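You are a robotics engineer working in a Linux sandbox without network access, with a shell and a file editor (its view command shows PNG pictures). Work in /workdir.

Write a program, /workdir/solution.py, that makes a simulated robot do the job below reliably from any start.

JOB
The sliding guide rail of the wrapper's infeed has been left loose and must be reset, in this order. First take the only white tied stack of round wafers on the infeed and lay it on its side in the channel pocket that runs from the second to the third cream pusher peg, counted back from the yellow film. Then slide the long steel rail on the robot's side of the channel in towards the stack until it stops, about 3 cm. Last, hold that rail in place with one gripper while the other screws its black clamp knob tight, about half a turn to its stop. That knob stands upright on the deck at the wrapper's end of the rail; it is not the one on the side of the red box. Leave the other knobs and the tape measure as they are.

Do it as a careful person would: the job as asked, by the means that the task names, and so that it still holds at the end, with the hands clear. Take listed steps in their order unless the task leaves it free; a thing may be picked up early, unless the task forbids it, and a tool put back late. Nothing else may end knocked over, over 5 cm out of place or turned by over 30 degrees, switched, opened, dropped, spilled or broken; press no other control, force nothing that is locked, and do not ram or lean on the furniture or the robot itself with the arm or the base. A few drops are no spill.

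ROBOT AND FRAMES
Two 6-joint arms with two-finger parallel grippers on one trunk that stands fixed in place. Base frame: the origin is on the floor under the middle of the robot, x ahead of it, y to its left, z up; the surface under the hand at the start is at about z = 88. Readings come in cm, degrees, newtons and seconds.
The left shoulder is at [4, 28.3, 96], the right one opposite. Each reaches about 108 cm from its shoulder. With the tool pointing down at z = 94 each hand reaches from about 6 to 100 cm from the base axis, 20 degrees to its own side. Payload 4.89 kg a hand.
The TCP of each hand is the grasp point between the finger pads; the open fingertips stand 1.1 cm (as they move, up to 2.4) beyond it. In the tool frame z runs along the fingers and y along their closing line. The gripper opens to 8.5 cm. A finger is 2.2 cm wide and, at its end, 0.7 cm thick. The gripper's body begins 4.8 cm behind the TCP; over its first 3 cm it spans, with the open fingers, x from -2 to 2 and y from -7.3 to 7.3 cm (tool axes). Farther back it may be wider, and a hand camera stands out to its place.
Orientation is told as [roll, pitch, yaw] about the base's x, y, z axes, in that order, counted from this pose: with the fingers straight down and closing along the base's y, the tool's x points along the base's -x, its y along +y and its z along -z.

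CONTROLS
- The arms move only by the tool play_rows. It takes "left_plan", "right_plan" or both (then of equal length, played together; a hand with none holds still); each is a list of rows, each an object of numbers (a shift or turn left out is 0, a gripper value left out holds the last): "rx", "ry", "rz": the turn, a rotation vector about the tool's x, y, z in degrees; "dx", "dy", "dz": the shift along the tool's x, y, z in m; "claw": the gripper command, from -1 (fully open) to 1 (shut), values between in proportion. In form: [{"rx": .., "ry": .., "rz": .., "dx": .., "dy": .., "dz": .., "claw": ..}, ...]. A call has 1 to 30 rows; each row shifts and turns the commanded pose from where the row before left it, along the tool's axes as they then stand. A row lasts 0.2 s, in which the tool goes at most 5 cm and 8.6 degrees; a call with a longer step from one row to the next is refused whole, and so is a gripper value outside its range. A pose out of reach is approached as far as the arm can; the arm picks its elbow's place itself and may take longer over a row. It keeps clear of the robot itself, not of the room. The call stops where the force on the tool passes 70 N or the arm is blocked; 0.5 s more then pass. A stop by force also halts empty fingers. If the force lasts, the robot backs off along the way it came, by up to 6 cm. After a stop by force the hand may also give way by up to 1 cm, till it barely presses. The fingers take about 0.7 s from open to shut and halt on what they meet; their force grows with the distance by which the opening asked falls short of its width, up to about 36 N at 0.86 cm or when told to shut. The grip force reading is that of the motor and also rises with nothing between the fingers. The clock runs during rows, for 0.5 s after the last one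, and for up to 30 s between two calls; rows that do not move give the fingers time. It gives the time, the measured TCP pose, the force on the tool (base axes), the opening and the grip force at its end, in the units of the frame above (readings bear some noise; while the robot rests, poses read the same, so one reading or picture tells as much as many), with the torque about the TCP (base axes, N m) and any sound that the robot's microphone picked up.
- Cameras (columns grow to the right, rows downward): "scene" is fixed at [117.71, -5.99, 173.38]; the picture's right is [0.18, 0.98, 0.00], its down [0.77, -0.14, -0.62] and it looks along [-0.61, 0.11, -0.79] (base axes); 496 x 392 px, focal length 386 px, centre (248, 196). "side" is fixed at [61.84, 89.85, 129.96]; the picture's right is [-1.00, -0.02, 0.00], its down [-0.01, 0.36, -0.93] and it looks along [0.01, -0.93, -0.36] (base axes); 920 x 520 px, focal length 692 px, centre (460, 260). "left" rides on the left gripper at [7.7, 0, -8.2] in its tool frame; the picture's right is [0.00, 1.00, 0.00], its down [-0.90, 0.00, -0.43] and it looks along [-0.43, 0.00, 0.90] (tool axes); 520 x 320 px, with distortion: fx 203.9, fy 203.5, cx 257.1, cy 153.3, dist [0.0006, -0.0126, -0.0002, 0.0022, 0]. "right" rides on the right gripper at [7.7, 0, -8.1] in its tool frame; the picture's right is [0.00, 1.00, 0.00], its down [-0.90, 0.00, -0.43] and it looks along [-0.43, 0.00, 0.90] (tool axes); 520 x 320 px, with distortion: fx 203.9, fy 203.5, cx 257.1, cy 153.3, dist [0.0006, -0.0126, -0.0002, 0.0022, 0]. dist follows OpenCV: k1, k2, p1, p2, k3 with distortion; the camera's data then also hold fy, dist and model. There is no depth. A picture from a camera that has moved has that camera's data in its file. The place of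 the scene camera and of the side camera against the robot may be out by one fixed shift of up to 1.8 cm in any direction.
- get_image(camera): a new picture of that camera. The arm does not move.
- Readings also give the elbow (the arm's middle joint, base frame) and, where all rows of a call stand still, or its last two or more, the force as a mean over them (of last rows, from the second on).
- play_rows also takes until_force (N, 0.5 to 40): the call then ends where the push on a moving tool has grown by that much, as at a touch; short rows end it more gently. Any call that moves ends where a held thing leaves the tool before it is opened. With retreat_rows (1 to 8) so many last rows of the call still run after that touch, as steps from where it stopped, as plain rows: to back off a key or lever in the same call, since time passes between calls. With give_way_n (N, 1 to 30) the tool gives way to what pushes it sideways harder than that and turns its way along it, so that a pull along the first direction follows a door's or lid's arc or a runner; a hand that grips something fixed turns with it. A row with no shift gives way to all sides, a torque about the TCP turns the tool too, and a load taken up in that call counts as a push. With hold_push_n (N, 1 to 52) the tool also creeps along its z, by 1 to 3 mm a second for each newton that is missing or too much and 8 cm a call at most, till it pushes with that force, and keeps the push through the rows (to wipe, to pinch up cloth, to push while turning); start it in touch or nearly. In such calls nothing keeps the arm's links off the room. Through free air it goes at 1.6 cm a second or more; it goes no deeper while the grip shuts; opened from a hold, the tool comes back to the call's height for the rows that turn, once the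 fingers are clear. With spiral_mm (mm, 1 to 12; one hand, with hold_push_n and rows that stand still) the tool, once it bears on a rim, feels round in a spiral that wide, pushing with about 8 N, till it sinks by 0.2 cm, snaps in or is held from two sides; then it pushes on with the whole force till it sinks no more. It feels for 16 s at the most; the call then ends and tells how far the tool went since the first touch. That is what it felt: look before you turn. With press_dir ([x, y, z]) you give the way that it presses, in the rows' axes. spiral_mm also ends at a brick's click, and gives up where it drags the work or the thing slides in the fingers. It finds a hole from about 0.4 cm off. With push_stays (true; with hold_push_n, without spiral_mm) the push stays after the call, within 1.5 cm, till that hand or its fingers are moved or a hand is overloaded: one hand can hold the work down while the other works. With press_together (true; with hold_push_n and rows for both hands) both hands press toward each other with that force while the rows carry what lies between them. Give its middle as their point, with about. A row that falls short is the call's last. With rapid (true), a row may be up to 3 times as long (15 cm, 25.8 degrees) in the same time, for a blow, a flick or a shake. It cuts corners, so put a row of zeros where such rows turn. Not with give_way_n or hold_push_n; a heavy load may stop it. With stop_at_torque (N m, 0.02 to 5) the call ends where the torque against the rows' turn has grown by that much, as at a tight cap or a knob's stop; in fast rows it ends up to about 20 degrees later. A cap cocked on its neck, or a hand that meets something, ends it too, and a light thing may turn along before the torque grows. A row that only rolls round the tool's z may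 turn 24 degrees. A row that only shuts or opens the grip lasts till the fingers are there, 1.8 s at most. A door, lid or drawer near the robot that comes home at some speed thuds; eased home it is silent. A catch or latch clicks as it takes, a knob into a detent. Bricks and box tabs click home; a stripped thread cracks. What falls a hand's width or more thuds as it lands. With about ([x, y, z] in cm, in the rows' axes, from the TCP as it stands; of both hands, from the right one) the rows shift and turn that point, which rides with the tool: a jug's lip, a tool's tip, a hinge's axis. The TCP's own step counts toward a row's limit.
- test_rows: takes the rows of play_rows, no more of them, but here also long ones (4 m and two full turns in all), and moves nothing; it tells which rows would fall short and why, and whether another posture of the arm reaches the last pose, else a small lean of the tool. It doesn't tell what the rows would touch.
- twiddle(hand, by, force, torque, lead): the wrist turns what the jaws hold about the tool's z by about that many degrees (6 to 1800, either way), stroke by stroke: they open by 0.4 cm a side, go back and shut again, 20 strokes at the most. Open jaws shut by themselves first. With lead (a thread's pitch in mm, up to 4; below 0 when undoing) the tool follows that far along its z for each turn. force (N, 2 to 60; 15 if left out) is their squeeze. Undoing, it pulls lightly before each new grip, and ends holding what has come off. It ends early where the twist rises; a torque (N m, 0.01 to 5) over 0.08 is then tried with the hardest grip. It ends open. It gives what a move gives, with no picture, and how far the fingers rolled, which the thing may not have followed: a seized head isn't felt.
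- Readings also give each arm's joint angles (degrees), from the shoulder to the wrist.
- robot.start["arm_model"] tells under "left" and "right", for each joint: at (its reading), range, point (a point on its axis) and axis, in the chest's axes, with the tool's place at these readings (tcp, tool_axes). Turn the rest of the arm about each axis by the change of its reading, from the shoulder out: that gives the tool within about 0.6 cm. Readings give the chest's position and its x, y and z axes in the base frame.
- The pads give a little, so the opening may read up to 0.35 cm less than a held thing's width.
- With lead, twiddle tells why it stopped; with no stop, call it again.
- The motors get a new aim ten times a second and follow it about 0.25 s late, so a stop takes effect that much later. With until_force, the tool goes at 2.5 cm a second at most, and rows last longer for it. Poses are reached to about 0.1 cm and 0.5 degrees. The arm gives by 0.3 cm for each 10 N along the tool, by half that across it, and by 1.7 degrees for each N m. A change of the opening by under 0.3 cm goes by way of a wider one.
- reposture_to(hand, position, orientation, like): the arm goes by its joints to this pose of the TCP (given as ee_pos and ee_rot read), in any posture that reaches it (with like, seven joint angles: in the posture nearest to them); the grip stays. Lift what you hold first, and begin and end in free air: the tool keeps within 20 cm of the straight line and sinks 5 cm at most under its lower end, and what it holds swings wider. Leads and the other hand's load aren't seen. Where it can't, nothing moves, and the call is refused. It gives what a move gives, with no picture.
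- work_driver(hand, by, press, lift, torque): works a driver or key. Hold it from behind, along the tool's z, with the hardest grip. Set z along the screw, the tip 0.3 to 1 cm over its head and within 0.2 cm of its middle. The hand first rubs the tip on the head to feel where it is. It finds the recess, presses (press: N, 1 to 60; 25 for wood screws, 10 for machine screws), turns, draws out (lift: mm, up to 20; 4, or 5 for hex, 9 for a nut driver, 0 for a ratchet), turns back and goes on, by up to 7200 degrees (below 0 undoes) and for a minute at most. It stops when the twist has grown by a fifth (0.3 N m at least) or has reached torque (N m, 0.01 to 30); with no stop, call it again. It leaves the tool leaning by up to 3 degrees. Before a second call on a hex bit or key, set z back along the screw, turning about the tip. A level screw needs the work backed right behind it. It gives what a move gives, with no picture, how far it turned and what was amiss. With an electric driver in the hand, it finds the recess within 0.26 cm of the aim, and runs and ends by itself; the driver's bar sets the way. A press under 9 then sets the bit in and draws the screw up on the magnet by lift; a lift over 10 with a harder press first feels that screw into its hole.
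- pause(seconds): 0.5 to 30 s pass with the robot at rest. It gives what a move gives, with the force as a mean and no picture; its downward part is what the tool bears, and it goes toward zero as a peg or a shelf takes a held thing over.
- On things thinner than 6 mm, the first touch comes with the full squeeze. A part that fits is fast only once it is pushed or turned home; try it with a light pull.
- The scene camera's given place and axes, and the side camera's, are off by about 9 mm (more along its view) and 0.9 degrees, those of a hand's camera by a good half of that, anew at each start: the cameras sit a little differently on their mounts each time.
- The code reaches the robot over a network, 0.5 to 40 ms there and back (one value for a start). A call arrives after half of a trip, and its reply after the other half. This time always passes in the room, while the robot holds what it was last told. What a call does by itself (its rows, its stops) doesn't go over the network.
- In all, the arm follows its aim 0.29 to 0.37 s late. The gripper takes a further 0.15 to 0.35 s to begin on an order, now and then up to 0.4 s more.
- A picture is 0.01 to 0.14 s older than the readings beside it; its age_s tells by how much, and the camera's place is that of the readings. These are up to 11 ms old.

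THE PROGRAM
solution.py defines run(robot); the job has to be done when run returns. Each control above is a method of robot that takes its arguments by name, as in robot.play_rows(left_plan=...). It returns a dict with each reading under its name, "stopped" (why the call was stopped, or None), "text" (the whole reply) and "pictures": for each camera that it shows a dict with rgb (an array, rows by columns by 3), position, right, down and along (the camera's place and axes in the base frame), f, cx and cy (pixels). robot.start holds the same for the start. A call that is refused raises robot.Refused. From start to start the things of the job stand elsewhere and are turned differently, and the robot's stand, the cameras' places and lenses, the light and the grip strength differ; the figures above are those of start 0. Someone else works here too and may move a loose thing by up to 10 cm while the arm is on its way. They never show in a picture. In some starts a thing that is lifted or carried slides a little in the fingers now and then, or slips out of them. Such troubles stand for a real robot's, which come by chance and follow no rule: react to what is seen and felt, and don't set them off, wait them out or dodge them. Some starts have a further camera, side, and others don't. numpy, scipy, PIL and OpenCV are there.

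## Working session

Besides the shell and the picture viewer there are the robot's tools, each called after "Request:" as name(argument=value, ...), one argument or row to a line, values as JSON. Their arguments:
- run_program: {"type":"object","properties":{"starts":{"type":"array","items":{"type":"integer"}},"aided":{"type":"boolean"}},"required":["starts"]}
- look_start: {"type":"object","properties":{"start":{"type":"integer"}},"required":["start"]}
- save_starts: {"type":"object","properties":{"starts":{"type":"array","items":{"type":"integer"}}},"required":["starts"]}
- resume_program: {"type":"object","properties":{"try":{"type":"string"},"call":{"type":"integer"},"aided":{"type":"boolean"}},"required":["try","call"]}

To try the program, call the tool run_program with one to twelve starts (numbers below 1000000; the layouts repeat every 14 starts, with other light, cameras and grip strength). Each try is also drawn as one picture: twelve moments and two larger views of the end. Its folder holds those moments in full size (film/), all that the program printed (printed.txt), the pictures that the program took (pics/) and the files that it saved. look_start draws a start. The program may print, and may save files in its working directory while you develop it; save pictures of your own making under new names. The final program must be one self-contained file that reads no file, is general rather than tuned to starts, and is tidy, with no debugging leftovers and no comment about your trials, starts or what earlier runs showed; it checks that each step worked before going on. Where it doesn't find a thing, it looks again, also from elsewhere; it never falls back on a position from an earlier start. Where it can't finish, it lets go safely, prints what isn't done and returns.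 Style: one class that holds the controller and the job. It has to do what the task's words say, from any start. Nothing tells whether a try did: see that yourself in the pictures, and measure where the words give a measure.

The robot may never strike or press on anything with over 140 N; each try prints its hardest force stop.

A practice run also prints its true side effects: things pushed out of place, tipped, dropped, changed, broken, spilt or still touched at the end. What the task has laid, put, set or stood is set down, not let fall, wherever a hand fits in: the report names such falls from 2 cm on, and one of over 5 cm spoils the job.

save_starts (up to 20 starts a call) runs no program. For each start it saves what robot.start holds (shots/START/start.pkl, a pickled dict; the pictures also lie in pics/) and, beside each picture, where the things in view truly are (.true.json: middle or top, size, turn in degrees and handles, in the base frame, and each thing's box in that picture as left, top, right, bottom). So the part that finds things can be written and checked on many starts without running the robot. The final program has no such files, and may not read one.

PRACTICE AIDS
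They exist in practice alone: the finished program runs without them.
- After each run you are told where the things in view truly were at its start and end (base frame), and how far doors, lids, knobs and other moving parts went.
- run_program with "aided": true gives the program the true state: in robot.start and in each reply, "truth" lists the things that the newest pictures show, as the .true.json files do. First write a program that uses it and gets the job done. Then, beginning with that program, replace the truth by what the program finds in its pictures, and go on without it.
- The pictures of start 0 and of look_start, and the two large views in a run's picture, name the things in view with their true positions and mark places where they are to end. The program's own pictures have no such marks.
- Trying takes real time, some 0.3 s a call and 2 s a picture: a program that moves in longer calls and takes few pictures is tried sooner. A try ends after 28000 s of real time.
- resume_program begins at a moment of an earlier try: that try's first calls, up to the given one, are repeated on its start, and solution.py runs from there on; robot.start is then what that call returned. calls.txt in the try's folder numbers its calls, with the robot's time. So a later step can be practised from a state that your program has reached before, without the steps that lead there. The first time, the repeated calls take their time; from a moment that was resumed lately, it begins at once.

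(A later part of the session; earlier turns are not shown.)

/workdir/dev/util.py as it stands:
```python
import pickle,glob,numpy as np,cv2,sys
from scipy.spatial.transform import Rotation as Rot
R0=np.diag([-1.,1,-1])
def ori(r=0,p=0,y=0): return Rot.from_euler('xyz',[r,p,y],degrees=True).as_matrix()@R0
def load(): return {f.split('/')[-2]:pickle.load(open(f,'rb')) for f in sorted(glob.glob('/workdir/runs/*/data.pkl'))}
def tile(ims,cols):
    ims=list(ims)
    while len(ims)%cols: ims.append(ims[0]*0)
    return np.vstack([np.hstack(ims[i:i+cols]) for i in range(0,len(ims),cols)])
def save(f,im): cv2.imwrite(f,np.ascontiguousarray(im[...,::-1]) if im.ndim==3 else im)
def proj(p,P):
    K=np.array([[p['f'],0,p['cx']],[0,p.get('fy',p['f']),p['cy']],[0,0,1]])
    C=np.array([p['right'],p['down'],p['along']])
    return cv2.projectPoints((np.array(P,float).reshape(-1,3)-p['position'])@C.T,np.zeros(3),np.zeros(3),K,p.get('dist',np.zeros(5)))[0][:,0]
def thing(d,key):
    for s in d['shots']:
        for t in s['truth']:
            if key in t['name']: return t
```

```bash
cd /workdir && sed -n 420,760p main.py
```

```text
    def stack_score(self, views, stacks):
        """How well each stack fits the views: bright ribs across its axis, edges at its flanks and ends."""
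        yaw, pitch = np.radians(stacks[:, 3:]).T
        axis = np.stack([np.cos(yaw) * np.cos(pitch), np.sin(yaw) * np.cos(pitch), -np.sin(pitch)], -1)[:, None, None]
        centre = stacks[:, None, None, :3]
        along = np.linspace(-0.9, 0.9, 11)[:, None, None] * STACK_HALF * axis
        both, sweep = np.array([[-1], [1]]), np.radians(np.linspace(-57, 57, 7))[:, None]
        ends = both[:, None] * axis

        def stripes(view, points, direction):
            """How clearly the picture is striped along the lines that the points form in that direction."""
            pixels = self.pixels(view, points)
            tangent = unit(np.gradient(pixels, axis=direction)) @ [1, -1j]
            return -seen_mean((self.sample(view.ribs, pixels) * tangent ** 2).real, (1, 2))

        def contrast(view, points, out):
            step = self.read(view, 'level', points - 0.2 * out) - self.read(view, 'level', points + 0.2 * out)
            return np.tanh(step / 0.2)

        scores = []
        for view in views:
            sight = self.eye(view) - centre
            side = unit(np.cross(axis, sight))
            front = np.cross(side, axis)
            arc = centre + STACK_RADIUS * (np.cos(sweep) * front + np.sin(sweep) * side)
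            graze = np.minimum(STACK_RADIUS / (sight * front).sum(axis=-1, keepdims=True), 1)
            out = graze * front + np.sqrt(1 - graze ** 2) * both * side
            flanks = centre + along + STACK_RADIUS * out
            scores.append(0.4 * seen_mean(self.read(view, 'wafer', arc + along), (1, 2), 0.7)
                          + 0.4 * stripes(view, arc + along, 2)
                          + 0.3 * stripes(view, flanks, 1) + 0.3 * stripes(view, flanks + 0.3 * out, 1)
                          + 0.2 * seen_mean(abs(seen_mean(contrast(view, flanks, out), 1)), 1)
                          + 0.15 * seen_mean(contrast(view, arc + STACK_HALF * ends, ends), (1, 2)))
        return seen_mean(np.array(scores), 0)

    def fit_stack(self, views, guess):
        """The stack near the guess and its score; its height and pitch are free if the guess is off the deck."""
        perched = guess[2] > STACK_RADIUS
        return self.climb(lambda stacks: self.stack_score(views, stacks), guess, [0.8, 0.8, perched, 8, 12 * perched])

    def stack_in(self, views):
        """The stack if the views show it on the infeed, else None; it lies flat unless it clearly does not."""
        spots = grid(steps(-30, 12, 1.0), steps(self.film + 5, self.film + 150, 1.0), [6.5]).reshape(-1, 3)
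        patch = spots[:, None] + grid(steps(-2, 2, 1.0), steps(-2, 2, 1.0), [0]).reshape(-1, 3)
        texture = seen_mean(np.array([seen_mean(self.read(view, 'wafer', patch), 1, 0.7) for view in views]), 0)

        def fit_at(heights):
            around = grid(steps(-3.5, 3.5, 0.7), steps(-3, 3, 1.0), heights, steps(-90, 78, 12), [0]).reshape(-1, 5)
            trials = np.vstack([around + [*spot[:2], 0, 0, 0] for spot in self.peaks(spots, texture, 2, 5.0)])
            return self.fit_stack(views, trials[np.nan_to_num(self.stack_score(views, trials)).argmax()])

        stack, score = fit_at([STACK_RADIUS])
        if score < 1.5 * STACK_SEEN:
            perched, better = fit_at(STACK_RADIUS + np.array([2.0, RAIL_HEIGHT]))
            if better > score + 0.1 and perched[2] > STACK_RADIUS + 0.6:
                stack, score = perched, better
        return stack if score > STACK_SEEN else None

    def hand_for(self, y):
        return 'left' if self.to_base(y * ALONG)[1] > 0 else 'right'

    def look_at_channel(self, y, x=LOOK_X):
        """A view from above the channel at y, taken by the nearer hand while the other keeps clear."""
        hand = self.hand_for(y)
        other = HANDS[hand == 'left']
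        self.move({other: self.parked(other)})
        return self.look({hand: self.overhead(max(y, self.pegs[1]), x)})[0]

    def find_stack(self, near):
        """The stack and a view from right above it; the search begins at the given y."""
        spots = [(near, LOOK_X), *((y, x) for x in (LOOK_X, LOOK_X - 14) for y in self.pegs[1:6] + 10)]
        for y, x in spots:
            for _ in range(3):
                view = self.look_at_channel(y, x)
                stack = self.stack_in([view])
                if stack is None:
                    break
                if abs(stack[1] - y) < 6:
                    return stack, view
                y, x = stack[1], min(stack[0] - 1, LOOK_X + 3)
        raise RuntimeError('the wafer stack was not found')

    def find_channel(self):
        for hand in HANDS:
            self.add_view(hand, self.robot.start['pictures'][hand])
        for x in (58, 72, 82, 64):
            views = self.look({'left': (np.array([x, 32, 28]), tool_axes()),
                               'right': (np.array([x, -8, 28]), tool_axes())})
            if len(self.views) > 2 * len(HANDS):
                for hand in HANDS:
                    self.calibrate(hand)
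                if self.align_with_slot([self.add_layers(view) for view in views],
                                        steps(x - 14, x + 20, 0.1), steps(-10, 10, 1)):
                    return
        raise RuntimeError('the channel was not found')

    def find_film(self):
        views = []
        for x, y, yaw in ((-20, -14, -45), (-14, -14, -65), (-26, -18, -30), (-8, -8, -80)):
            views += self.look({'right': (np.array([x, y, 28]), tool_axes(pitch=-25, yaw=yaw))})
            self.film = self.film_mouth(views)
            if self.film is not None and len(views) > 1:
                return
        raise RuntimeError('the film was not found')

    def survey(self):
        """Finds the channel, the film, the pegs and the rail; returns about where along them the stack lies."""
        self.find_channel()
        self.find_film()
        views = []
        for x, shift in ((LOOK_X, 0), (LOOK_X + 3, 6), (LOOK_X - 3, -5)):
            for y in (self.film + 46 + shift, self.film + 26 + shift):
                views += self.look({'left': self.overhead(y + 45, x), 'right': self.overhead(y, x)})
            for hand in HANDS:
                self.calibrate(hand)
            if self.align_with_slot(views, steps(-3, 4, 0.1), steps(-1, 1, 0.1)):
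                self.pegs = self.find_pegs(views)
                self.rail_edge = None if self.pegs is None else self.find_rail_edge(views)
                if self.rail_edge is not None:
                    self.pocket = self.pegs[1:3].mean()
                    stack = self.stack_in(views)
                    return self.pegs[3] if stack is None else stack[1]
        raise RuntimeError('the pegs and the rail were not found')

    # ---------------------------------------------------------------- the stack

    @staticmethod
    def finger_points(opening):
        """Points on the tips and backs of both fingers, in the tool's axes."""
        heights = np.r_[steps(0, 1.5, 0.25), steps(2, 4.5, 0.3125)]
        thickness = np.r_[0, 0.35, np.interp(heights, *FINGER_PROFILE)]
        depths = np.interp(opening, *TIP_REACH) - np.r_[0, 0, heights]
        return np.array([(x, side * (opening / 2 + y), z) for side in (1, -1) for x in (-1.1, 0, 1.1)
                         for y, z in zip(thickness, depths)])

    def clearance(self, points):
        """Signed distance of each point from the rails and the nearest peg."""
        peg = self.pegs[abs(self.pegs - points[..., 1].mean()).argmin()]
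        boxes = [((x, peg, 0), (RAIL_WIDTH / 2, 100, RAIL_HEIGHT))
                 for x in (self.rail_edge - RAIL_WIDTH / 2, FAR_WALL + RAIL_WIDTH / 2)]
        boxes.append(((0, peg, 0), (*PEG_HALF, PEG_HEIGHT)))
        gaps = [abs(points - centre) - half for centre, half in boxes]
        return np.min([np.linalg.norm(gap.clip(0), axis=-1) + gap.max(axis=-1).clip(max=0) for gap in gaps], axis=0)

    def plan_grasp(self, stack):
        """The pose and opening that reach best round the stack while clear of the rails and pegs."""
        reach = np.interp(2 * STACK_RADIUS, *TIP_REACH)
        trials = grid(steps(-2, 2, 1.0), steps(-0.4, 0.4, 0.1), steps(0.4, 1.2, 0.1)).reshape(-1, 3)
        offsets, (along, aside, depth) = trials - reach * UP, trials.T
        best = -np.inf, None, None
        for opening in (FULL_OPENING, 8.15):
            for lean in steps(-28, 28, 2):
                tool = tool_axes(lean, stack[4], stack[3])
                fingers = np.vstack([self.finger_points(opening), self.finger_points(2 * STACK_RADIUS)])
                room = self.clearance(stack[:3] + (offsets[:, None] + fingers) @ tool.T).min(axis=1)
                slack = opening / 2 - STACK_RADIUS - abs(aside)
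                merit = (4 * np.minimum(room, 0.05) + 1.5 * np.minimum(room, 0.25) + 0.3 * np.minimum(room, 0.8)
                         + 1.2 * slack + 1.5 * np.minimum(depth, 0.7) + 0.5 * depth
                         - 0.04 * abs(along) - 0.002 * abs(lean))
                if merit.max() > best[0]:
                    best = merit.max(), (stack[:3] + tool @ offsets[merit.argmax()], tool), opening
        return best[1:]

    def pick_stack(self, hand, stack, view):
        """Grips the stack; returns its middle in the tool's axes, or None if it has to be found anew."""
        place, tool = self.plan_grasp(stack)[0]
        self.move({hand: (place - 14 * tool[:, 2], tool)})
        closer, = self.look({hand: (place - 8.5 * tool[:, 2], tool)})
        again, score = self.fit_stack([closer], stack)
        if score < STACK_SEEN or np.linalg.norm(again[:3] - stack[:3]) > 1 or abs(again[3] - stack[3]) > 12:
            return None
        stack = self.fit_stack([view, closer], again)[0]
        (place, tool), opening = self.plan_grasp(stack)
        self.grip(hand, opening)
        self.move({hand: (place - 7 * tool[:, 2], tool)}, 1.0)
        if self.approach(hand, (place, tool)):
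            self.grip(hand, 0)
            if self.holds(hand, 2 * STACK_RADIUS):
                place, tool = self.pose(hand)
                return (stack[:3] - place) @ tool * [1, 0, 1]
        self.release(hand, opening)
        return None

    def carry_stack(self, hand, middle):
        """Carries the held stack low along the channel to above the pocket; tells whether it got there."""
        place, picked = self.pose(hand)
        x, y, z = place + picked @ middle
        side = 1 if picked[1, 0] < 0 else -1
        tool = tool_axes(-side * LAY_LEAN, 0, side * 90)
        nearer = 1 if hand == 'left' else -1
        spots = [self.pocket + nearer * offset for offset in (0, 1, 2, 3, self.pegs[1] - self.pegs[0])]
        goal = next((spot for spot in spots
                     if self.reachable(hand, ([LAY_X + 1, spot, CARRY_Z] - tool @ middle, tool))), spots[-1])
        lifted = CARRY_Z if self.rail_edge < x < FAR_WALL and z < STACK_RADIUS + 1 else CARRY_Z + 1.5
        for point, axes, stride in (((x, y, lifted), picked, 1.0), ((LANE_X, y, lifted), tool, 1.0),
                                    ((LANE_X, goal, CARRY_Z), tool, 2.0), ((LAY_X, goal, CARRY_Z), tool, 1.0)):
            if not (self.move({hand: (point - axes @ middle, axes)}, stride) and self.holds(hand, 2 * STACK_RADIUS)):
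                return False
        return True

    def set_down(self):
        """Lowers the stack, if it is still held, till it touches, and lets go."""
        hand, self.carrier = self.carrier, None
        if self.holds(hand, 2 * STACK_RADIUS):
            place, tool = self.pose(hand)
            self.feel(hand, (place * [1, 1, 0] + 3 * UP, tool))
            self.release(hand, 8.15)
        else:
            self.shift(hand, 4 * UP, 1.0)
            self.release(hand)

    def in_pocket(self, stack):
        room = (self.pegs[2] - self.pegs[1]) / 2 - STACK_HALF - 1.2
        return (abs(stack[1] - self.pocket) < room and -1.5 < stack[0] < 1 and stack[2] < STACK_RADIUS + 0.5
                and abs(half_turn(stack[3] - 90)) < 10)

    def lay_stack(self, near):
        """Lays the stack in the pocket, as often as it takes for a picture to show it there."""
        for _ in range(10):
            stack, view = self.find_stack(near)
            if self.in_pocket(stack):
                return stack
            middle = self.pick_stack(view.hand, stack, view)
            if middle is not None:
                self.carrier = view.hand
                self.carry_stack(view.hand, middle)
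                self.set_down()
            near = self.pose(view.hand)[0][1]
            self.shift(view.hand, (LOOK_Z - self.pose(view.hand)[0][2]) * UP)
        raise RuntimeError('the stack could not be laid in the pocket')

    # ---------------------------------------------------------------- the rail and the knob

    def grip_rail(self):
        """Grips the rail from above with the left hand, beside the pocket and between two pegs."""
        tool = tool_axes(yaw=90)
        for offset in (6, 11, 16):
            place = np.array([self.rail_edge - RAIL_WIDTH / 2, self.pegs[2] + offset, RAIL_HEIGHT - 0.3])
            self.move({'left': (place + 12 * UP, tool)})
            self.move({'left': (place + 6 * UP, tool)})
            if self.approach('left', (place, tool)):
                self.grip('left', 0)
                if self.holds('left', RAIL_WIDTH):
                    return
            self.release('left')
        raise RuntimeError('the rail could not be gripped')

    def slide_rail(self):
        """Pushes the rail in to its stop and keeps it there."""
        self.grip_rail()
        place, tool = self.pose('left')
        for force in (28, 35, 40):
            short = self.feel('left', (place + (RAIL_TRAVEL + 1.5) * ACROSS, tool), force)
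            travel = RAIL_TRAVEL + 1.5 - short
            if short > 0.2 and travel > RAIL_TRAVEL - 0.4 and self.holds('left', RAIL_WIDTH):
                self.shift('left', 0.2 * ACROSS)
                return
        raise RuntimeError('the rail went %.1f cm and did not come to its stop' % travel)

    def stroke(self, knob, angle):
        """Grips the knob and turns it clockwise till it stiffens, then firmly on; tells whether it had hold."""
        place, tool = np.array([*knob[:2], KNOB_HEIGHT + 0.4]), tool_axes(yaw=angle / 2)
        self.move({'right': (place + 6 * UP, tool)})
        self.grip('right', KNOB_OPENING)
        held = self.approach('right', (place, tool))
        if held:
            self.grip('right', 0)
            held = self.holds('right', 2 * (KNOB_RADIUS + LOBE_DEPTH))
        if held:
            for turn, torque in ((angle, STIFF_TORQUE), (35, MOST_TORQUE)):
                self.state = self.robot.play_rows(right_plan=[{'rz': 7.0}] * round(turn / 7), stop_at_torque=torque)
        self.grip('right', KNOB_OPENING)
        self.settle('right')
        self.draw_back('right')
        return held

    def tighten_knob(self, knob):
        """Screws the knob down until a picture shows that a further stroke does not move its lobes on."""
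        pitch = 360 / KNOB_LOBES
        for count, angle in enumerate((180, 90, 90, 90, 90, 90)):
            if not self.holds('left', RAIL_WIDTH):
                raise RuntimeError('the rail is no longer held')
            held = self.stroke(knob, angle)
            seen = self.knob_from_above(knob)
            if seen is not None:
                advance = (knob[2] - seen[2] + pitch / 2) % pitch - pitch / 2
                knob = seen
                if held and count > 0 and abs(advance) < 3:
                    return
        raise RuntimeError('the knob was not seen to come to its stop')

    def let_go(self):
        """Frees both hands and takes them clear of the machine."""
        if self.carrier:
            self.set_down()
        for hand in HANDS:
            if self.pose(hand)[0][2] < 10:
                self.release(hand)
        if self.pegs is not None:
            self.move({hand: self.parked(hand) for hand in HANDS})

    def inspect(self):
        """What a last look shows to be amiss."""
        views = [self.look_at_channel(self.pocket + offset) for offset in (0, 6)]
        stack, edge = self.stack_in(views), self.find_rail_edge(views)
        faults = []
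        if stack is None or not self.in_pocket(stack):
            faults.append('the stack is not seen in its pocket')
        if edge is None or edge < self.rail_edge + RAIL_TRAVEL - 0.6:
            faults.append('the rail is not seen at its stop')
        return faults

    def run(self):
        to_do = ['lay the stack in its pocket', 'slide the rail in', 'tighten the knob']
        try:
            self.lay_stack(self.survey())
            to_do.pop(0)
            knob = self.find_knob()
            self.slide_rail()
            to_do.pop(0)
            self.tighten_knob(knob)
            to_do.pop(0)
            self.release('left')
            print('; '.join(self.inspect()) or 'Done.')
        except (RuntimeError, self.robot.Refused) as trouble:
            print('Stopped: %s. Not done: %s.' % (trouble, ', '.join(to_do)))
        self.let_go()


def run(robot):
    RailReset(robot).run()
```

```bash
cd /workdir && cut -c1-230 runs/009_start15/log.txt | grep -v '/look/' | grep -v 'settle' | head -90; ls runs/009_start15 runs/009_start15/film
```

```text
   => align_with_slot (True, array([85.03,  0.  , 88.  ]), np.float64(0.0)) (0.4s)
   => film_mouth -52.0 (0.0s)
   => film_mouth -52.0 (0.0s)
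   => align_with_slot (True, array([85.05, -0.  , 88.  ]), np.float64(-2.220446049250313e-16)) (0.2s)
   => find_pegs [-40.75 -19.33   2.09  23.51  44.93  66.35  87.77 109.19] (0.2s)
   => find_rail_edge -6.9999999999998685 (0.0s)
   => fit_stack (array([ 94.15, -35.38,  91.7 ]), array([  3.7 , -88.25,   0.  ]), 0.65) (0.4s)
   => fit_stack (array([ 99.95, -33.48,  95.17]), array([ 7.17, 72.75, 12.75]), 0.55) (8.2s)
  39.0 lay_stack/find_stack/look_at_channel/move {} l [57.07, 38.06, 107.0] [-0.2, -0.2, 0.0] F[-0.7, 0.0, -0.2] T[0.0, 0.01, 0.0] w8.54 g0.0  
   => fit_stack (array([ 94.  , -27.45,  91.7 ]), array([  3.7, -90. ,   0. ]), 0.48) (0.1s)
   => fit_stack (array([100.3 , -26.9 ,  93.51]), array([  5.51, -77.25,  11.62]), 0.57) (2.4s)
  45.6 lay_stack/find_stack/look_at_channel/move {} l [57.09, 38.03, 107.0] [0.0, 0.0, 0.0] F[0.1, -0.3, 0.4] T[-0.01, 0.02, 0.0] w8.54 g0.1  
   => fit_stack (array([91.13, -7.45, 91.7 ]), array([  3.7 , -89.75,   0.  ]), 0.55) (0.1s)
   => fit_stack (array([101.25, -17.12,  92.86]), array([  4.86, -62.5 ,  16.5 ]), 0.56) (2.4s)
  55.4 lay_stack/find_stack/look_at_channel/move {} r [57.16, -26.84, 106.99] [0.1, 0.1, 0.1] F[-0.6, 0.1, 0.9] T[0.0, -0.04, 0.01] w8.53 g0.1  
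   => fit_stack (array([84.08, 37.58, 91.7 ]), array([ 3.7 , 45.25,  0.  ]), 0.6) (0.1s)
   => fit_stack (array([82.33, 35.  , 93.39]), array([ 5.39, 58.  , 10.12]), 0.62) (2.4s)
  65.2 lay_stack/find_stack/look_at_channel/move {} r [57.05, -26.84, 106.99] [0.1, 0.1, 0.1] F[0.1, 0.1, 0.5] T[-0.01, 0.0, 0.0] w8.53 g0.0  
   => fit_stack (array([83.45, 36.95, 91.7 ]), array([ 3.7, 45. ,  0. ]), 0.63) (0.1s)
   => fit_stack (array([82.8 , 37.25, 93.01]), array([ 5.01, 45.25,  1.88]), 0.63) (2.4s)
   => in_pocket False (0.0s)
   => plan_grasp (array([-0. ,  0. , -0.3]), array([12.,  0., 45.]), 8.5) (2.7s)
  78.3 lay_stack/pick_stack/move {} l [85.54, 34.9, 105.69] [11.9, -0.1, 44.8] F[-0.2, 0.3, -0.1] T[0.0, 0.01, 0.01] w8.54 g0.0  
   => fit_stack (array([83.38, 36.75, 91.7 ]), array([ 3.7, 50. ,  0. ]), 0.81) (0.1s)
   => fit_stack (array([83.35, 36.65, 91.7 ]), array([ 3.7 , 48.25,  0.  ]), 0.71) (0.2s)
   => plan_grasp (array([ 0. , -0. , -0.3]), array([14.  ,  0.  , 48.25]), 8.5) (2.8s)
  85.3 lay_stack/pick_stack/grip {} l [84.78, 35.65, 100.34] [11.9, -0.1, 44.8] F[0.3, -0.8, 0.3] T[-0.01, -0.02, -0.01] w8.54 g0.0  
  86.3 lay_stack/pick_stack/move {} l [84.69, 35.49, 98.78] [13.8, 0.1, 48.4] F[-0.3, -0.3, 0.0] T[-0.02, 0.0, 0.01] w8.54 g0.1  
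  88.6 lay_stack/pick_stack/approach/feel/move {'until_force': 5.0} l [83.97, 36.17, 94.8] [13.8, 0.1, 48.4] F[1.0, -0.2, -0.7] T[-0.01, 0.04, -0.01] w8.54 g0.1  
  91.4 lay_stack/pick_stack/approach/feel/move {'until_force': 5.0} l [83.39, 36.51, 92.07] [14.3, -0.1, 48.4] F[0.0, 0.5, 0.4] T[0.0, 0.01, 0.03] w8.54 g0.2  
  93.2 lay_stack/pick_stack/grip {} l [83.31, 36.57, 92.16] [14.6, 0.0, 48.4] F[-4.9, 1.3, 2.6] T[-0.03, 0.05, 0.04] w7.46 g33.9  
   => pick_stack [-0.  -0.   0.3] (5.9s)
lay_stack/carry_stack/reachable every row is in reach
  94.9 lay_stack/carry_stack/move {} l [83.39, 36.51, 96.73] [14.5, 0.0, 48.4] F[-0.4, 0.1, -0.8] T[0.01, -0.01, 0.0] w7.42 g32.5  
  97.8 lay_stack/carry_stack/move {} l [82.23, 36.59, 97.3] [-21.3, -0.1, 90.2] F[-0.2, 0.4, -0.3] T[0.0, 0.0, -0.01] w0.00 g27.5 stopped in row 7 (left hand): the held thing left the tool; the commanded pose is now the measured o
       TEXT clock: 97.8 | left_ee_pos: [82.23, 36.59, 97.3] | left_ee_rot: [-21.3, -0.1, 90.2] | left_contact_force: [-0.2, 0.4, -0.3] | left_wrist_torque: [0.0, 0.0, -0.01] | left_grip_width: 0.0 | left_gripper_force: 27.5 | left
   => carry_stack False (0.0s)
 100.3 lay_stack/set_down/shift/move {} l [82.15, 36.58, 101.3] [-21.3, -0.1, 90.2] F[0.6, 0.4, -0.4] T[0.0, 0.03, 0.01] w0.00 g27.1  
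 102.1 lay_stack/set_down/release/grip {} l [82.17, 36.58, 101.3] [-21.3, -0.1, 90.2] F[-0.4, -0.6, 0.8] T[-0.01, -0.01, 0.02] w8.49 g0.0  
 103.9 lay_stack/set_down/release/draw_back/shift/move {} l [79.28, 36.56, 108.77] [-21.3, -0.1, 90.2] F[0.3, 0.5, 0.3] T[0.02, 0.06, 0.03] w8.49 g0.1  
 104.8 lay_stack/set_down/release/draw_back/grip {} l [79.29, 36.55, 108.76] [-21.3, -0.1, 90.2] F[-0.5, -1.1, -0.7] T[0.01, 0.02, -0.02] w8.49 g0.0  
 106.6 lay_stack/shift/move {} l [79.28, 36.57, 106.98] [-21.3, -0.1, 90.2] F[-0.6, -0.1, 0.0] T[0.01, 0.03, 0.03] w8.49 g0.1  
 107.5 lay_stack/find_stack/look_at_channel/move {} r [57.02, -26.9, 106.98] [0.1, 0.1, 0.1] F[0.9, 0.1, -0.2] T[0.01, -0.01, 0.02] w8.53 g0.2  
   => fit_stack (array([84.93, 36.62, 91.7 ]), array([  3.7, -89. ,   0. ]), 0.74) (0.1s)
   => fit_stack (array([84.7 , 37.05, 92.01]), array([  4.01, -87.25,   7.88]), 0.76) (2.3s)
   => in_pocket False (0.0s)
   => plan_grasp (array([ 0. , -0. , -0.8]), array([ 22.,   0., -89.]), 8.5) (3.0s)
 121.1 lay_stack/pick_stack/move {} l [79.33, 36.54, 105.44] [21.9, 0.2, -89.1] F[1.0, 0.5, 0.0] T[-0.04, 0.0, 0.0] w8.49 g0.1  
   => fit_stack (array([85.03, 36.8 , 91.7 ]), array([  3.7 , -89.75,   0.  ]), 0.95) (0.1s)
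   => fit_stack (array([85.  , 36.75, 91.7 ]), array([  3.7, -90. ,   0. ]), 0.83) (0.3s)
   => plan_grasp (array([ 0. , -0. , -0.8]), array([ 22.,   0., -90.]), 8.5) (2.8s)
 127.3 lay_stack/pick_stack/grip {} l [81.44, 36.54, 100.36] [21.9, 0.2, -88.9] F[0.0, 0.8, -0.1] T[0.02, -0.03, -0.02] w8.49 g0.1  
 128.3 lay_stack/pick_stack/move {} l [82.03, 36.83, 98.93] [22.1, -0.2, -90.1] F[-0.6, -0.8, -0.2] T[-0.03, -0.01, 0.02] w8.49 g0.0  
 130.6 lay_stack/pick_stack/approach/feel/move {'until_force': 5.0} l [83.59, 36.77, 95.18] [22.1, -0.2, -90.1] F[-0.4, -0.4, 0.0] T[0.01, -0.02, -0.03] w8.49 g0.1  
 133.4 lay_stack/pick_stack/approach/feel/move {'until_force': 5.0} l [84.66, 36.79, 92.41] [21.8, 0.2, -90.1] F[-0.7, 0.0, -0.4] T[0.02, -0.01, -0.02] w8.49 g0.1  
 135.2 lay_stack/pick_stack/grip {} l [84.66, 36.78, 92.44] [21.8, 0.2, -90.1] F[-0.2, 0.2, -0.1] T[0.02, -0.02, 0.01] w7.39 g33.4  
   => pick_stack [-0.  -0.   0.8] (6.3s)
lay_stack/carry_stack/reachable every row is in reach
 136.9 lay_stack/carry_stack/move {} l [84.67, 36.77, 97.13] [21.8, 0.2, -90.1] F[-0.2, -0.3, -1.1] T[-0.03, 0.0, 0.02] w7.39 g33.4  
 138.1 lay_stack/carry_stack/move {} l [81.93, 36.75, 97.17] [20.9, 0.2, -90.1] F[-0.7, 0.4, -0.5] T[0.0, 0.04, -0.06] w7.39 g34.2  
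 141.2 lay_stack/carry_stack/move {} l [81.92, 14.51, 97.02] [20.9, -0.1, -89.9] F[-0.3, 0.1, 0.2] T[-0.04, 0.01, 0.01] w0.00 g27.3 stopped in row 13 (left hand): the held thing left the tool; the commanded pose is now the measure
       TEXT clock: 141.2 | left_ee_pos: [81.92, 14.51, 97.02] | left_ee_rot: [20.9, -0.1, -89.9] | left_contact_force: [-0.3, 0.1, 0.2] | left_wrist_torque: [-0.04, 0.01, 0.01] | left_grip_width: 0.0 | left_gripper_force: 27.3 | l
   => carry_stack False (0.0s)
 143.7 lay_stack/set_down/shift/move {} l [81.94, 14.59, 101.09] [20.9, 0.0, -89.9] F[0.3, 0.8, -0.5] T[0.01, 0.01, 0.0] w0.00 g27.5  
 145.3 lay_stack/set_down/release/grip {} l [81.94, 14.59, 101.1] [20.9, 0.0, -89.9] F[0.0, 0.6, 0.5] T[-0.02, 0.03, 0.0] w8.49 g0.1  
 147.2 lay_stack/set_down/release/draw_back/shift/move {} l [79.08, 14.57, 108.5] [20.9, 0.0, -89.9] F[-0.4, 0.0, 0.0] T[-0.03, 0.0, 0.02] w8.49 g0.1  
 148.0 lay_stack/set_down/release/draw_back/grip {} l [79.09, 14.56, 108.49] [20.9, 0.0, -89.9] F[-0.5, 0.1, 0.4] T[0.0, 0.05, -0.03] w8.49 g0.1  
 149.9 lay_stack/shift/move {} l [79.1, 14.54, 107.05] [20.9, 0.0, -89.9] F[0.5, -0.2, 0.7] T[-0.01, -0.03, 0.0] w8.49 g0.0  
 150.7 lay_stack/find_stack/look_at_channel/move {} r [57.03, -26.91, 106.96] [0.1, 0.1, 0.1] F[-1.0, -0.1, 0.1] T[0.02, 0.01, -0.02] w8.53 g0.2  
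   => fit_stack (array([87.03, 19.05, 91.7 ]), array([ 3.7, 18. ,  0. ]), 0.5) (0.1s)
   => fit_stack (array([85.65, 18.98, 94.33]), array([ 6.33,  9.25, 22.88]), 0.79) (2.3s)
   => in_pocket False (0.0s)
   => plan_grasp (array([ 0. , -0. , -0.3]), array([ 0.  , 22.88,  9.25]), 8.5) (2.8s)
 162.6 lay_stack/pick_stack/move {} l [82.79, 16.47, 107.16] [-0.5, 8.2, 3.4] F[-0.6, 0.0, 0.1] T[0.01, 0.03, -0.02] w8.49 g0.0  OUT OF REACH
   => fit_stack (array([86.15, 19.  , 93.45]), array([ 5.45,  7.5 , 46.12]), 0.92) (2.3s)
   => pick_stack None (5.2s)
 169.7 lay_stack/shift/move {} l [82.82, 16.61, 107.03] [-0.4, 8.3, 3.4] F[-0.5, -0.6, 0.9] T[0.03, 0.0, -0.02] w8.49 g0.0  
 170.6 lay_stack/find_stack/look_at_channel/move {} r [57.02, -26.87, 106.96] [0.1, 0.1, 0.1] F[1.2, 0.5, -0.4] T[-0.01, -0.02, -0.01] w8.53 g0.2  
   => fit_stack (array([86.73, 18.85, 91.7 ]), array([3.7, 5. , 0. ]), 0.48) (0.1s)
   => fit_stack (array([86.35, 18.78, 92.54]), array([ 4.54,  4.25, 18.75]), 0.55) (2.4s)
 178.8 lay_stack/find_stack/look_at_channel/move {} l [56.98, 38.11, 106.85] [-0.3, -0.2, 0.1] F[-1.0, 0.1, 0.4] T[-0.03, 0.01, -0.02] w8.49 g0.0  
   => fit_stack (array([82.83, 13.15, 91.7 ]), array([ 3.7, 77. ,  0. ]), 0.55) (0.1s)
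   => fit_stack (array([84.13, 16.75, 93.61]), array([  5.61,  64.  , -12.38]), 0.6) (2.1s)
 188.0 lay_stack/find_stack/look_at_channel/move {} r [57.16, -27.15, 106.95] [0.1, 0.1, 0.1] F[-0.3, -0.3, 0.8] T[0.01, -0.01, 0.0] w8.53 g0.0  
   => fit_stack (array([86.73, 18.83, 91.7 ]), array([ 3.7, 21. ,  0. ]), 0.57) (0.1s)
   => fit_stack (array([86.05, 18.  , 94.42]), array([ 6.42, -1.  , -8.62]), 0.53) (2.4s)
 197.0 lay_stack/find_stack/look_at_channel/move {} r [57.07, -27.14, 106.95] [0.1, 0.1, 0.1] F[-0.4, 0.2, 0.0] T[-0.01, 0.01, -0.02] w8.53 g0.3  
   => fit_stack (array([87.08, 15.1 , 91.7 ]), array([  3.7 , -78.75,   0.  ]), 0.42) (0.1s)
   => fit_stack (array([84.2 , 15.47, 98.14]), array([ 10.14, -81.  ,  12.  ]), 0.68) (2.4s)
 204.5 lay_stack/find_stack/look_at_channel/move {} r [57.04, -27.2, 106.96] [0.1, 0.1, 0.1] F[0.0, -0.1, -0.4] T[0.0, 0.02, -0.02] w8.53 g0.1  
runs/009_start15:
calls.txt
data2.pkl
film
film.png
log.txt
pics
printed.txt
solution.py

runs/009_start15/film:
00_0s.png
01_39s.png
02_78s.png
03_98s.png
04_128s.png
05_163s.png
06_204s.png
07_266s.png
08_336s.png
09_394s.png
10_488s.png
11_586s.png
```

```bash
cd /workdir && ls runs/009_start15/pics | head -80; cat runs/009_start15/printed.txt; cat dev/off.py; cat dev/mont.py; cat dev/edit.py; cat dev/sumlog.py
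```

```text
000_left.json
000_left.png
000_right.json
000_right.png
000_scene.json
000_scene.png
000_side.json
000_side.png
003_left.json
003_left.png
004_right.json
004_right.png
008_left.json
008_left.png
009_right.json
009_right.png
013_right.json
013_right.png
016_right.json
016_right.png
020_left.json
020_left.png
021_right.json
021_right.png
024_left.json
024_left.png
025_right.json
025_right.png
030_right.json
030_right.png
035_right.json
035_right.png
040_left.json
040_left.png
045_left.json
045_left.png
050_left.json
050_left.png
075_left.json
075_left.png
080_left.json
080_left.png
105_left.json
105_left.png
112_left.json
112_left.png
118_left.json
118_left.png
123_right.json
123_right.png
128_left.json
128_left.png
132_left.json
132_left.png
137_left.json
137_left.png
144_left.json
144_left.png
149_left.json
149_left.png
156_left.json
156_left.png
172_left.json
172_left.png
179_left.json
179_left.png
184_left.json
184_left.png
189_right.json
189_right.png
193_left.json
193_left.png
198_left.json
198_left.png
202_left.json
202_left.png
209_left.json
209_left.png
214_left.json
214_left.png
Stopped: the stack could not be laid in the pocket. Not done: lay the stack in its pocket, slide the rail in, tighten the knob.
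import sys,glob,pickle,importlib,numpy as np,cv2
sys.path[:0]=['/workdir','/workdir/dev']
from util import tile,save
import main as M
from main import *
np.set_printoptions(precision=2,suppress=True,linewidth=200)
class R: pass
def sets(pat='*'):
    for f in sorted(glob.glob('/workdir/runs/%s/data2.pkl'%pat)):
        d=pickle.load(open(f,'rb')); r=R(); r.start=d['start']; j=RailReset(r)
        T={}
        for s in [dict(truth=d['start'].get('truth',[]))]+d['shots']:
            for t in s['truth']: T.setdefault(t['name'],t)
        if 'head clamp knob' not in T: continue
        k=T['head clamp knob']['centre']; j.xc,j.yk=k[0]+17.2,k[1]
        for h in HANDS: j.add_view(h,d['start']['pictures'][h])
        vs=[]
        for s in d['shots']:
            v=j.add_view(s['cam'],s['pic']); v.tag=s['tag']; v.truth={t['name']:t for t in s['truth']}; vs.append(v)
        keep=j.views; j.views=keep[:2]+[v for v in vs if 'survey' in v.tag]
        for h in HANDS: j.calibrate(h)
        j.views=keep
        for v in vs: j.add_layers(v)
        j.origin=np.array([j.xc,0,88.]); j.film=j.yk-18; j.pegs=j.yk-6+21.5*np.arange(8); j.rail_edge=-7.0; j.pocket=j.yk+26.3
        yield f.split('/')[-2],j,vs
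def true_stack(j,v):
    t=v.truth.get('fanned tied wafer stack')
    return None if t is None else np.array([*j.to_deck(t['centre']),t['yaw'],0.])
def draw(j,v,st,col,im,k=1):
    R_=Rotation.from_euler('yz',[st[4],st[3]],degrees=True).as_matrix()
    a=np.linspace(0,2*np.pi,24)
    for e in (-4.5,4.5):
        P=st[:3]+np.c_[0*a+e,3.7*np.cos(a),3.7*np.sin(a)]@R_.T
        cv2.polylines(im,[((j.pixels(v,P)+.5)*k).round().astype(np.int32)],True,col,1)
def crop(j,v,st,fits,k=3,r=65):
    im=cv2.resize(v.picture['rgb'],None,fx=k,fy=k,interpolation=cv2.INTER_CUBIC)
    for f,c in zip(fits,((0,255,0),(255,0,0))): draw(j,v,f,c,im,k)
    u=(j.pixels(v,st[:3])*k).astype(int); im=cv2.copyMakeBorder(im,r*k,r*k,r*k,r*k,0)
    return im[u[1]:u[1]+2*r*k,u[0]:u[0]+2*r*k]
def stack_cases(cls=None):
    r=R(); r.start=pickle.load(open('/workdir/shots/0/start.pkl','rb'))
    for c in pickle.load(open('/workdir/dev/stacks.pkl','rb')):
        j=(cls or RailReset)(r); j.origin=c['origin']; j.mounts[c['hand']]=c['mount']; j.hidden[c['hand']]=c['hidden']
        j.yk=c['yk']; j.film=j.yk-18; j.pegs=j.yk-6+21.5*np.arange(8); j.rail_edge=-7.0; j.pocket=j.yk+26.3
        v=j.add_layers(j.add_view(c['hand'],c['pic'])); v.tag=c['tag']
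        yield c['n'],j,v,c['t']
def err(s,t):
    a=np.radians(t[3]); d=s[:2]-t[:2]
    return np.array([d@[-np.sin(a),np.cos(a)],d@[np.cos(a),np.sin(a)],half_turn(s[3]-t[3])])
import sys,cv2,numpy as np
out=sys.argv[1]; cols=int(sys.argv[2]); sc=float(sys.argv[3]); fs=sys.argv[4:]
ims=[]
for f in fs:
    i=cv2.imread(f); 
    if ims: i=cv2.resize(i,ims[0].shape[1::-1],interpolation=cv2.INTER_CUBIC)
    else: i=cv2.resize(i,None,fx=sc,fy=sc,interpolation=cv2.INTER_CUBIC)
    cv2.putText(i,'/'.join(f.split('/')[-3:]),(3,12),0,0.45,(0,255,0),1); ims.append(i)
while len(ims)%cols: ims.append(ims[0]*0)
cv2.imwrite(out,np.vstack([np.hstack(ims[i:i+cols]) for i in range(0,len(ims),cols)]))
class Ed:
    def __init__(s,f='/workdir/main.py'): s.f=f; s.t=open(f).read()
    def rep(s,a,b):
        assert s.t.count(a)==1,(s.t.count(a),a)
        s.t=s.t.replace(a,b)
    def method(s,name,new):
        import re
        m=re.search(r'(    @staticmethod\n)?    def %s\(.*?(?=\n    def |\n    @|\n    # ---|\n\ndef )'%name,s.t,re.S); assert m,name
        s.t=s.t[:m.start()]+new.strip('\n')+'\n'+s.t[m.end():]
    def save(s): open(s.f,'w').write(s.t)
import sys,glob,re
for f in sorted(glob.glob('/workdir/runs/%s/log.txt'%sys.argv[1]),key=lambda f:int(f.split('start')[1].split('/')[0])):
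    L=open(f).read().split('\n')
    g=lambda k:[l.split(k,1)[1].rsplit('(',1)[0].strip() for l in L if '=> '+k in l]
    grip=[float(m) for l in L if 'stop_at_torque' in l for m in re.findall(r' g([\d.]+)',l)]
    kn=[re.findall(r'array\(\[\s*(-?[\d.]+)\]\), (-?[\d.]+)',x) for x in g('knob_in')]
    print(f.split('/')[-2],open(f.replace('log.txt','printed.txt')).read().strip()[:60],'| slot',len(g('align_with')),'picks',''.join('-' if x=='None' else '+' for x in g('pick_stack')),'carry',''.join(x[0] for x in g('carry_stack')),'rail',[x[:5] for x in g('find_rail_edge')],'knob',*['%.0f/%s'%(float(k[0][0]),k[0][1]) for k in kn if k],'grip',grip[:1],'reach' if any('OUT OF' in l for l in L) else '')
```

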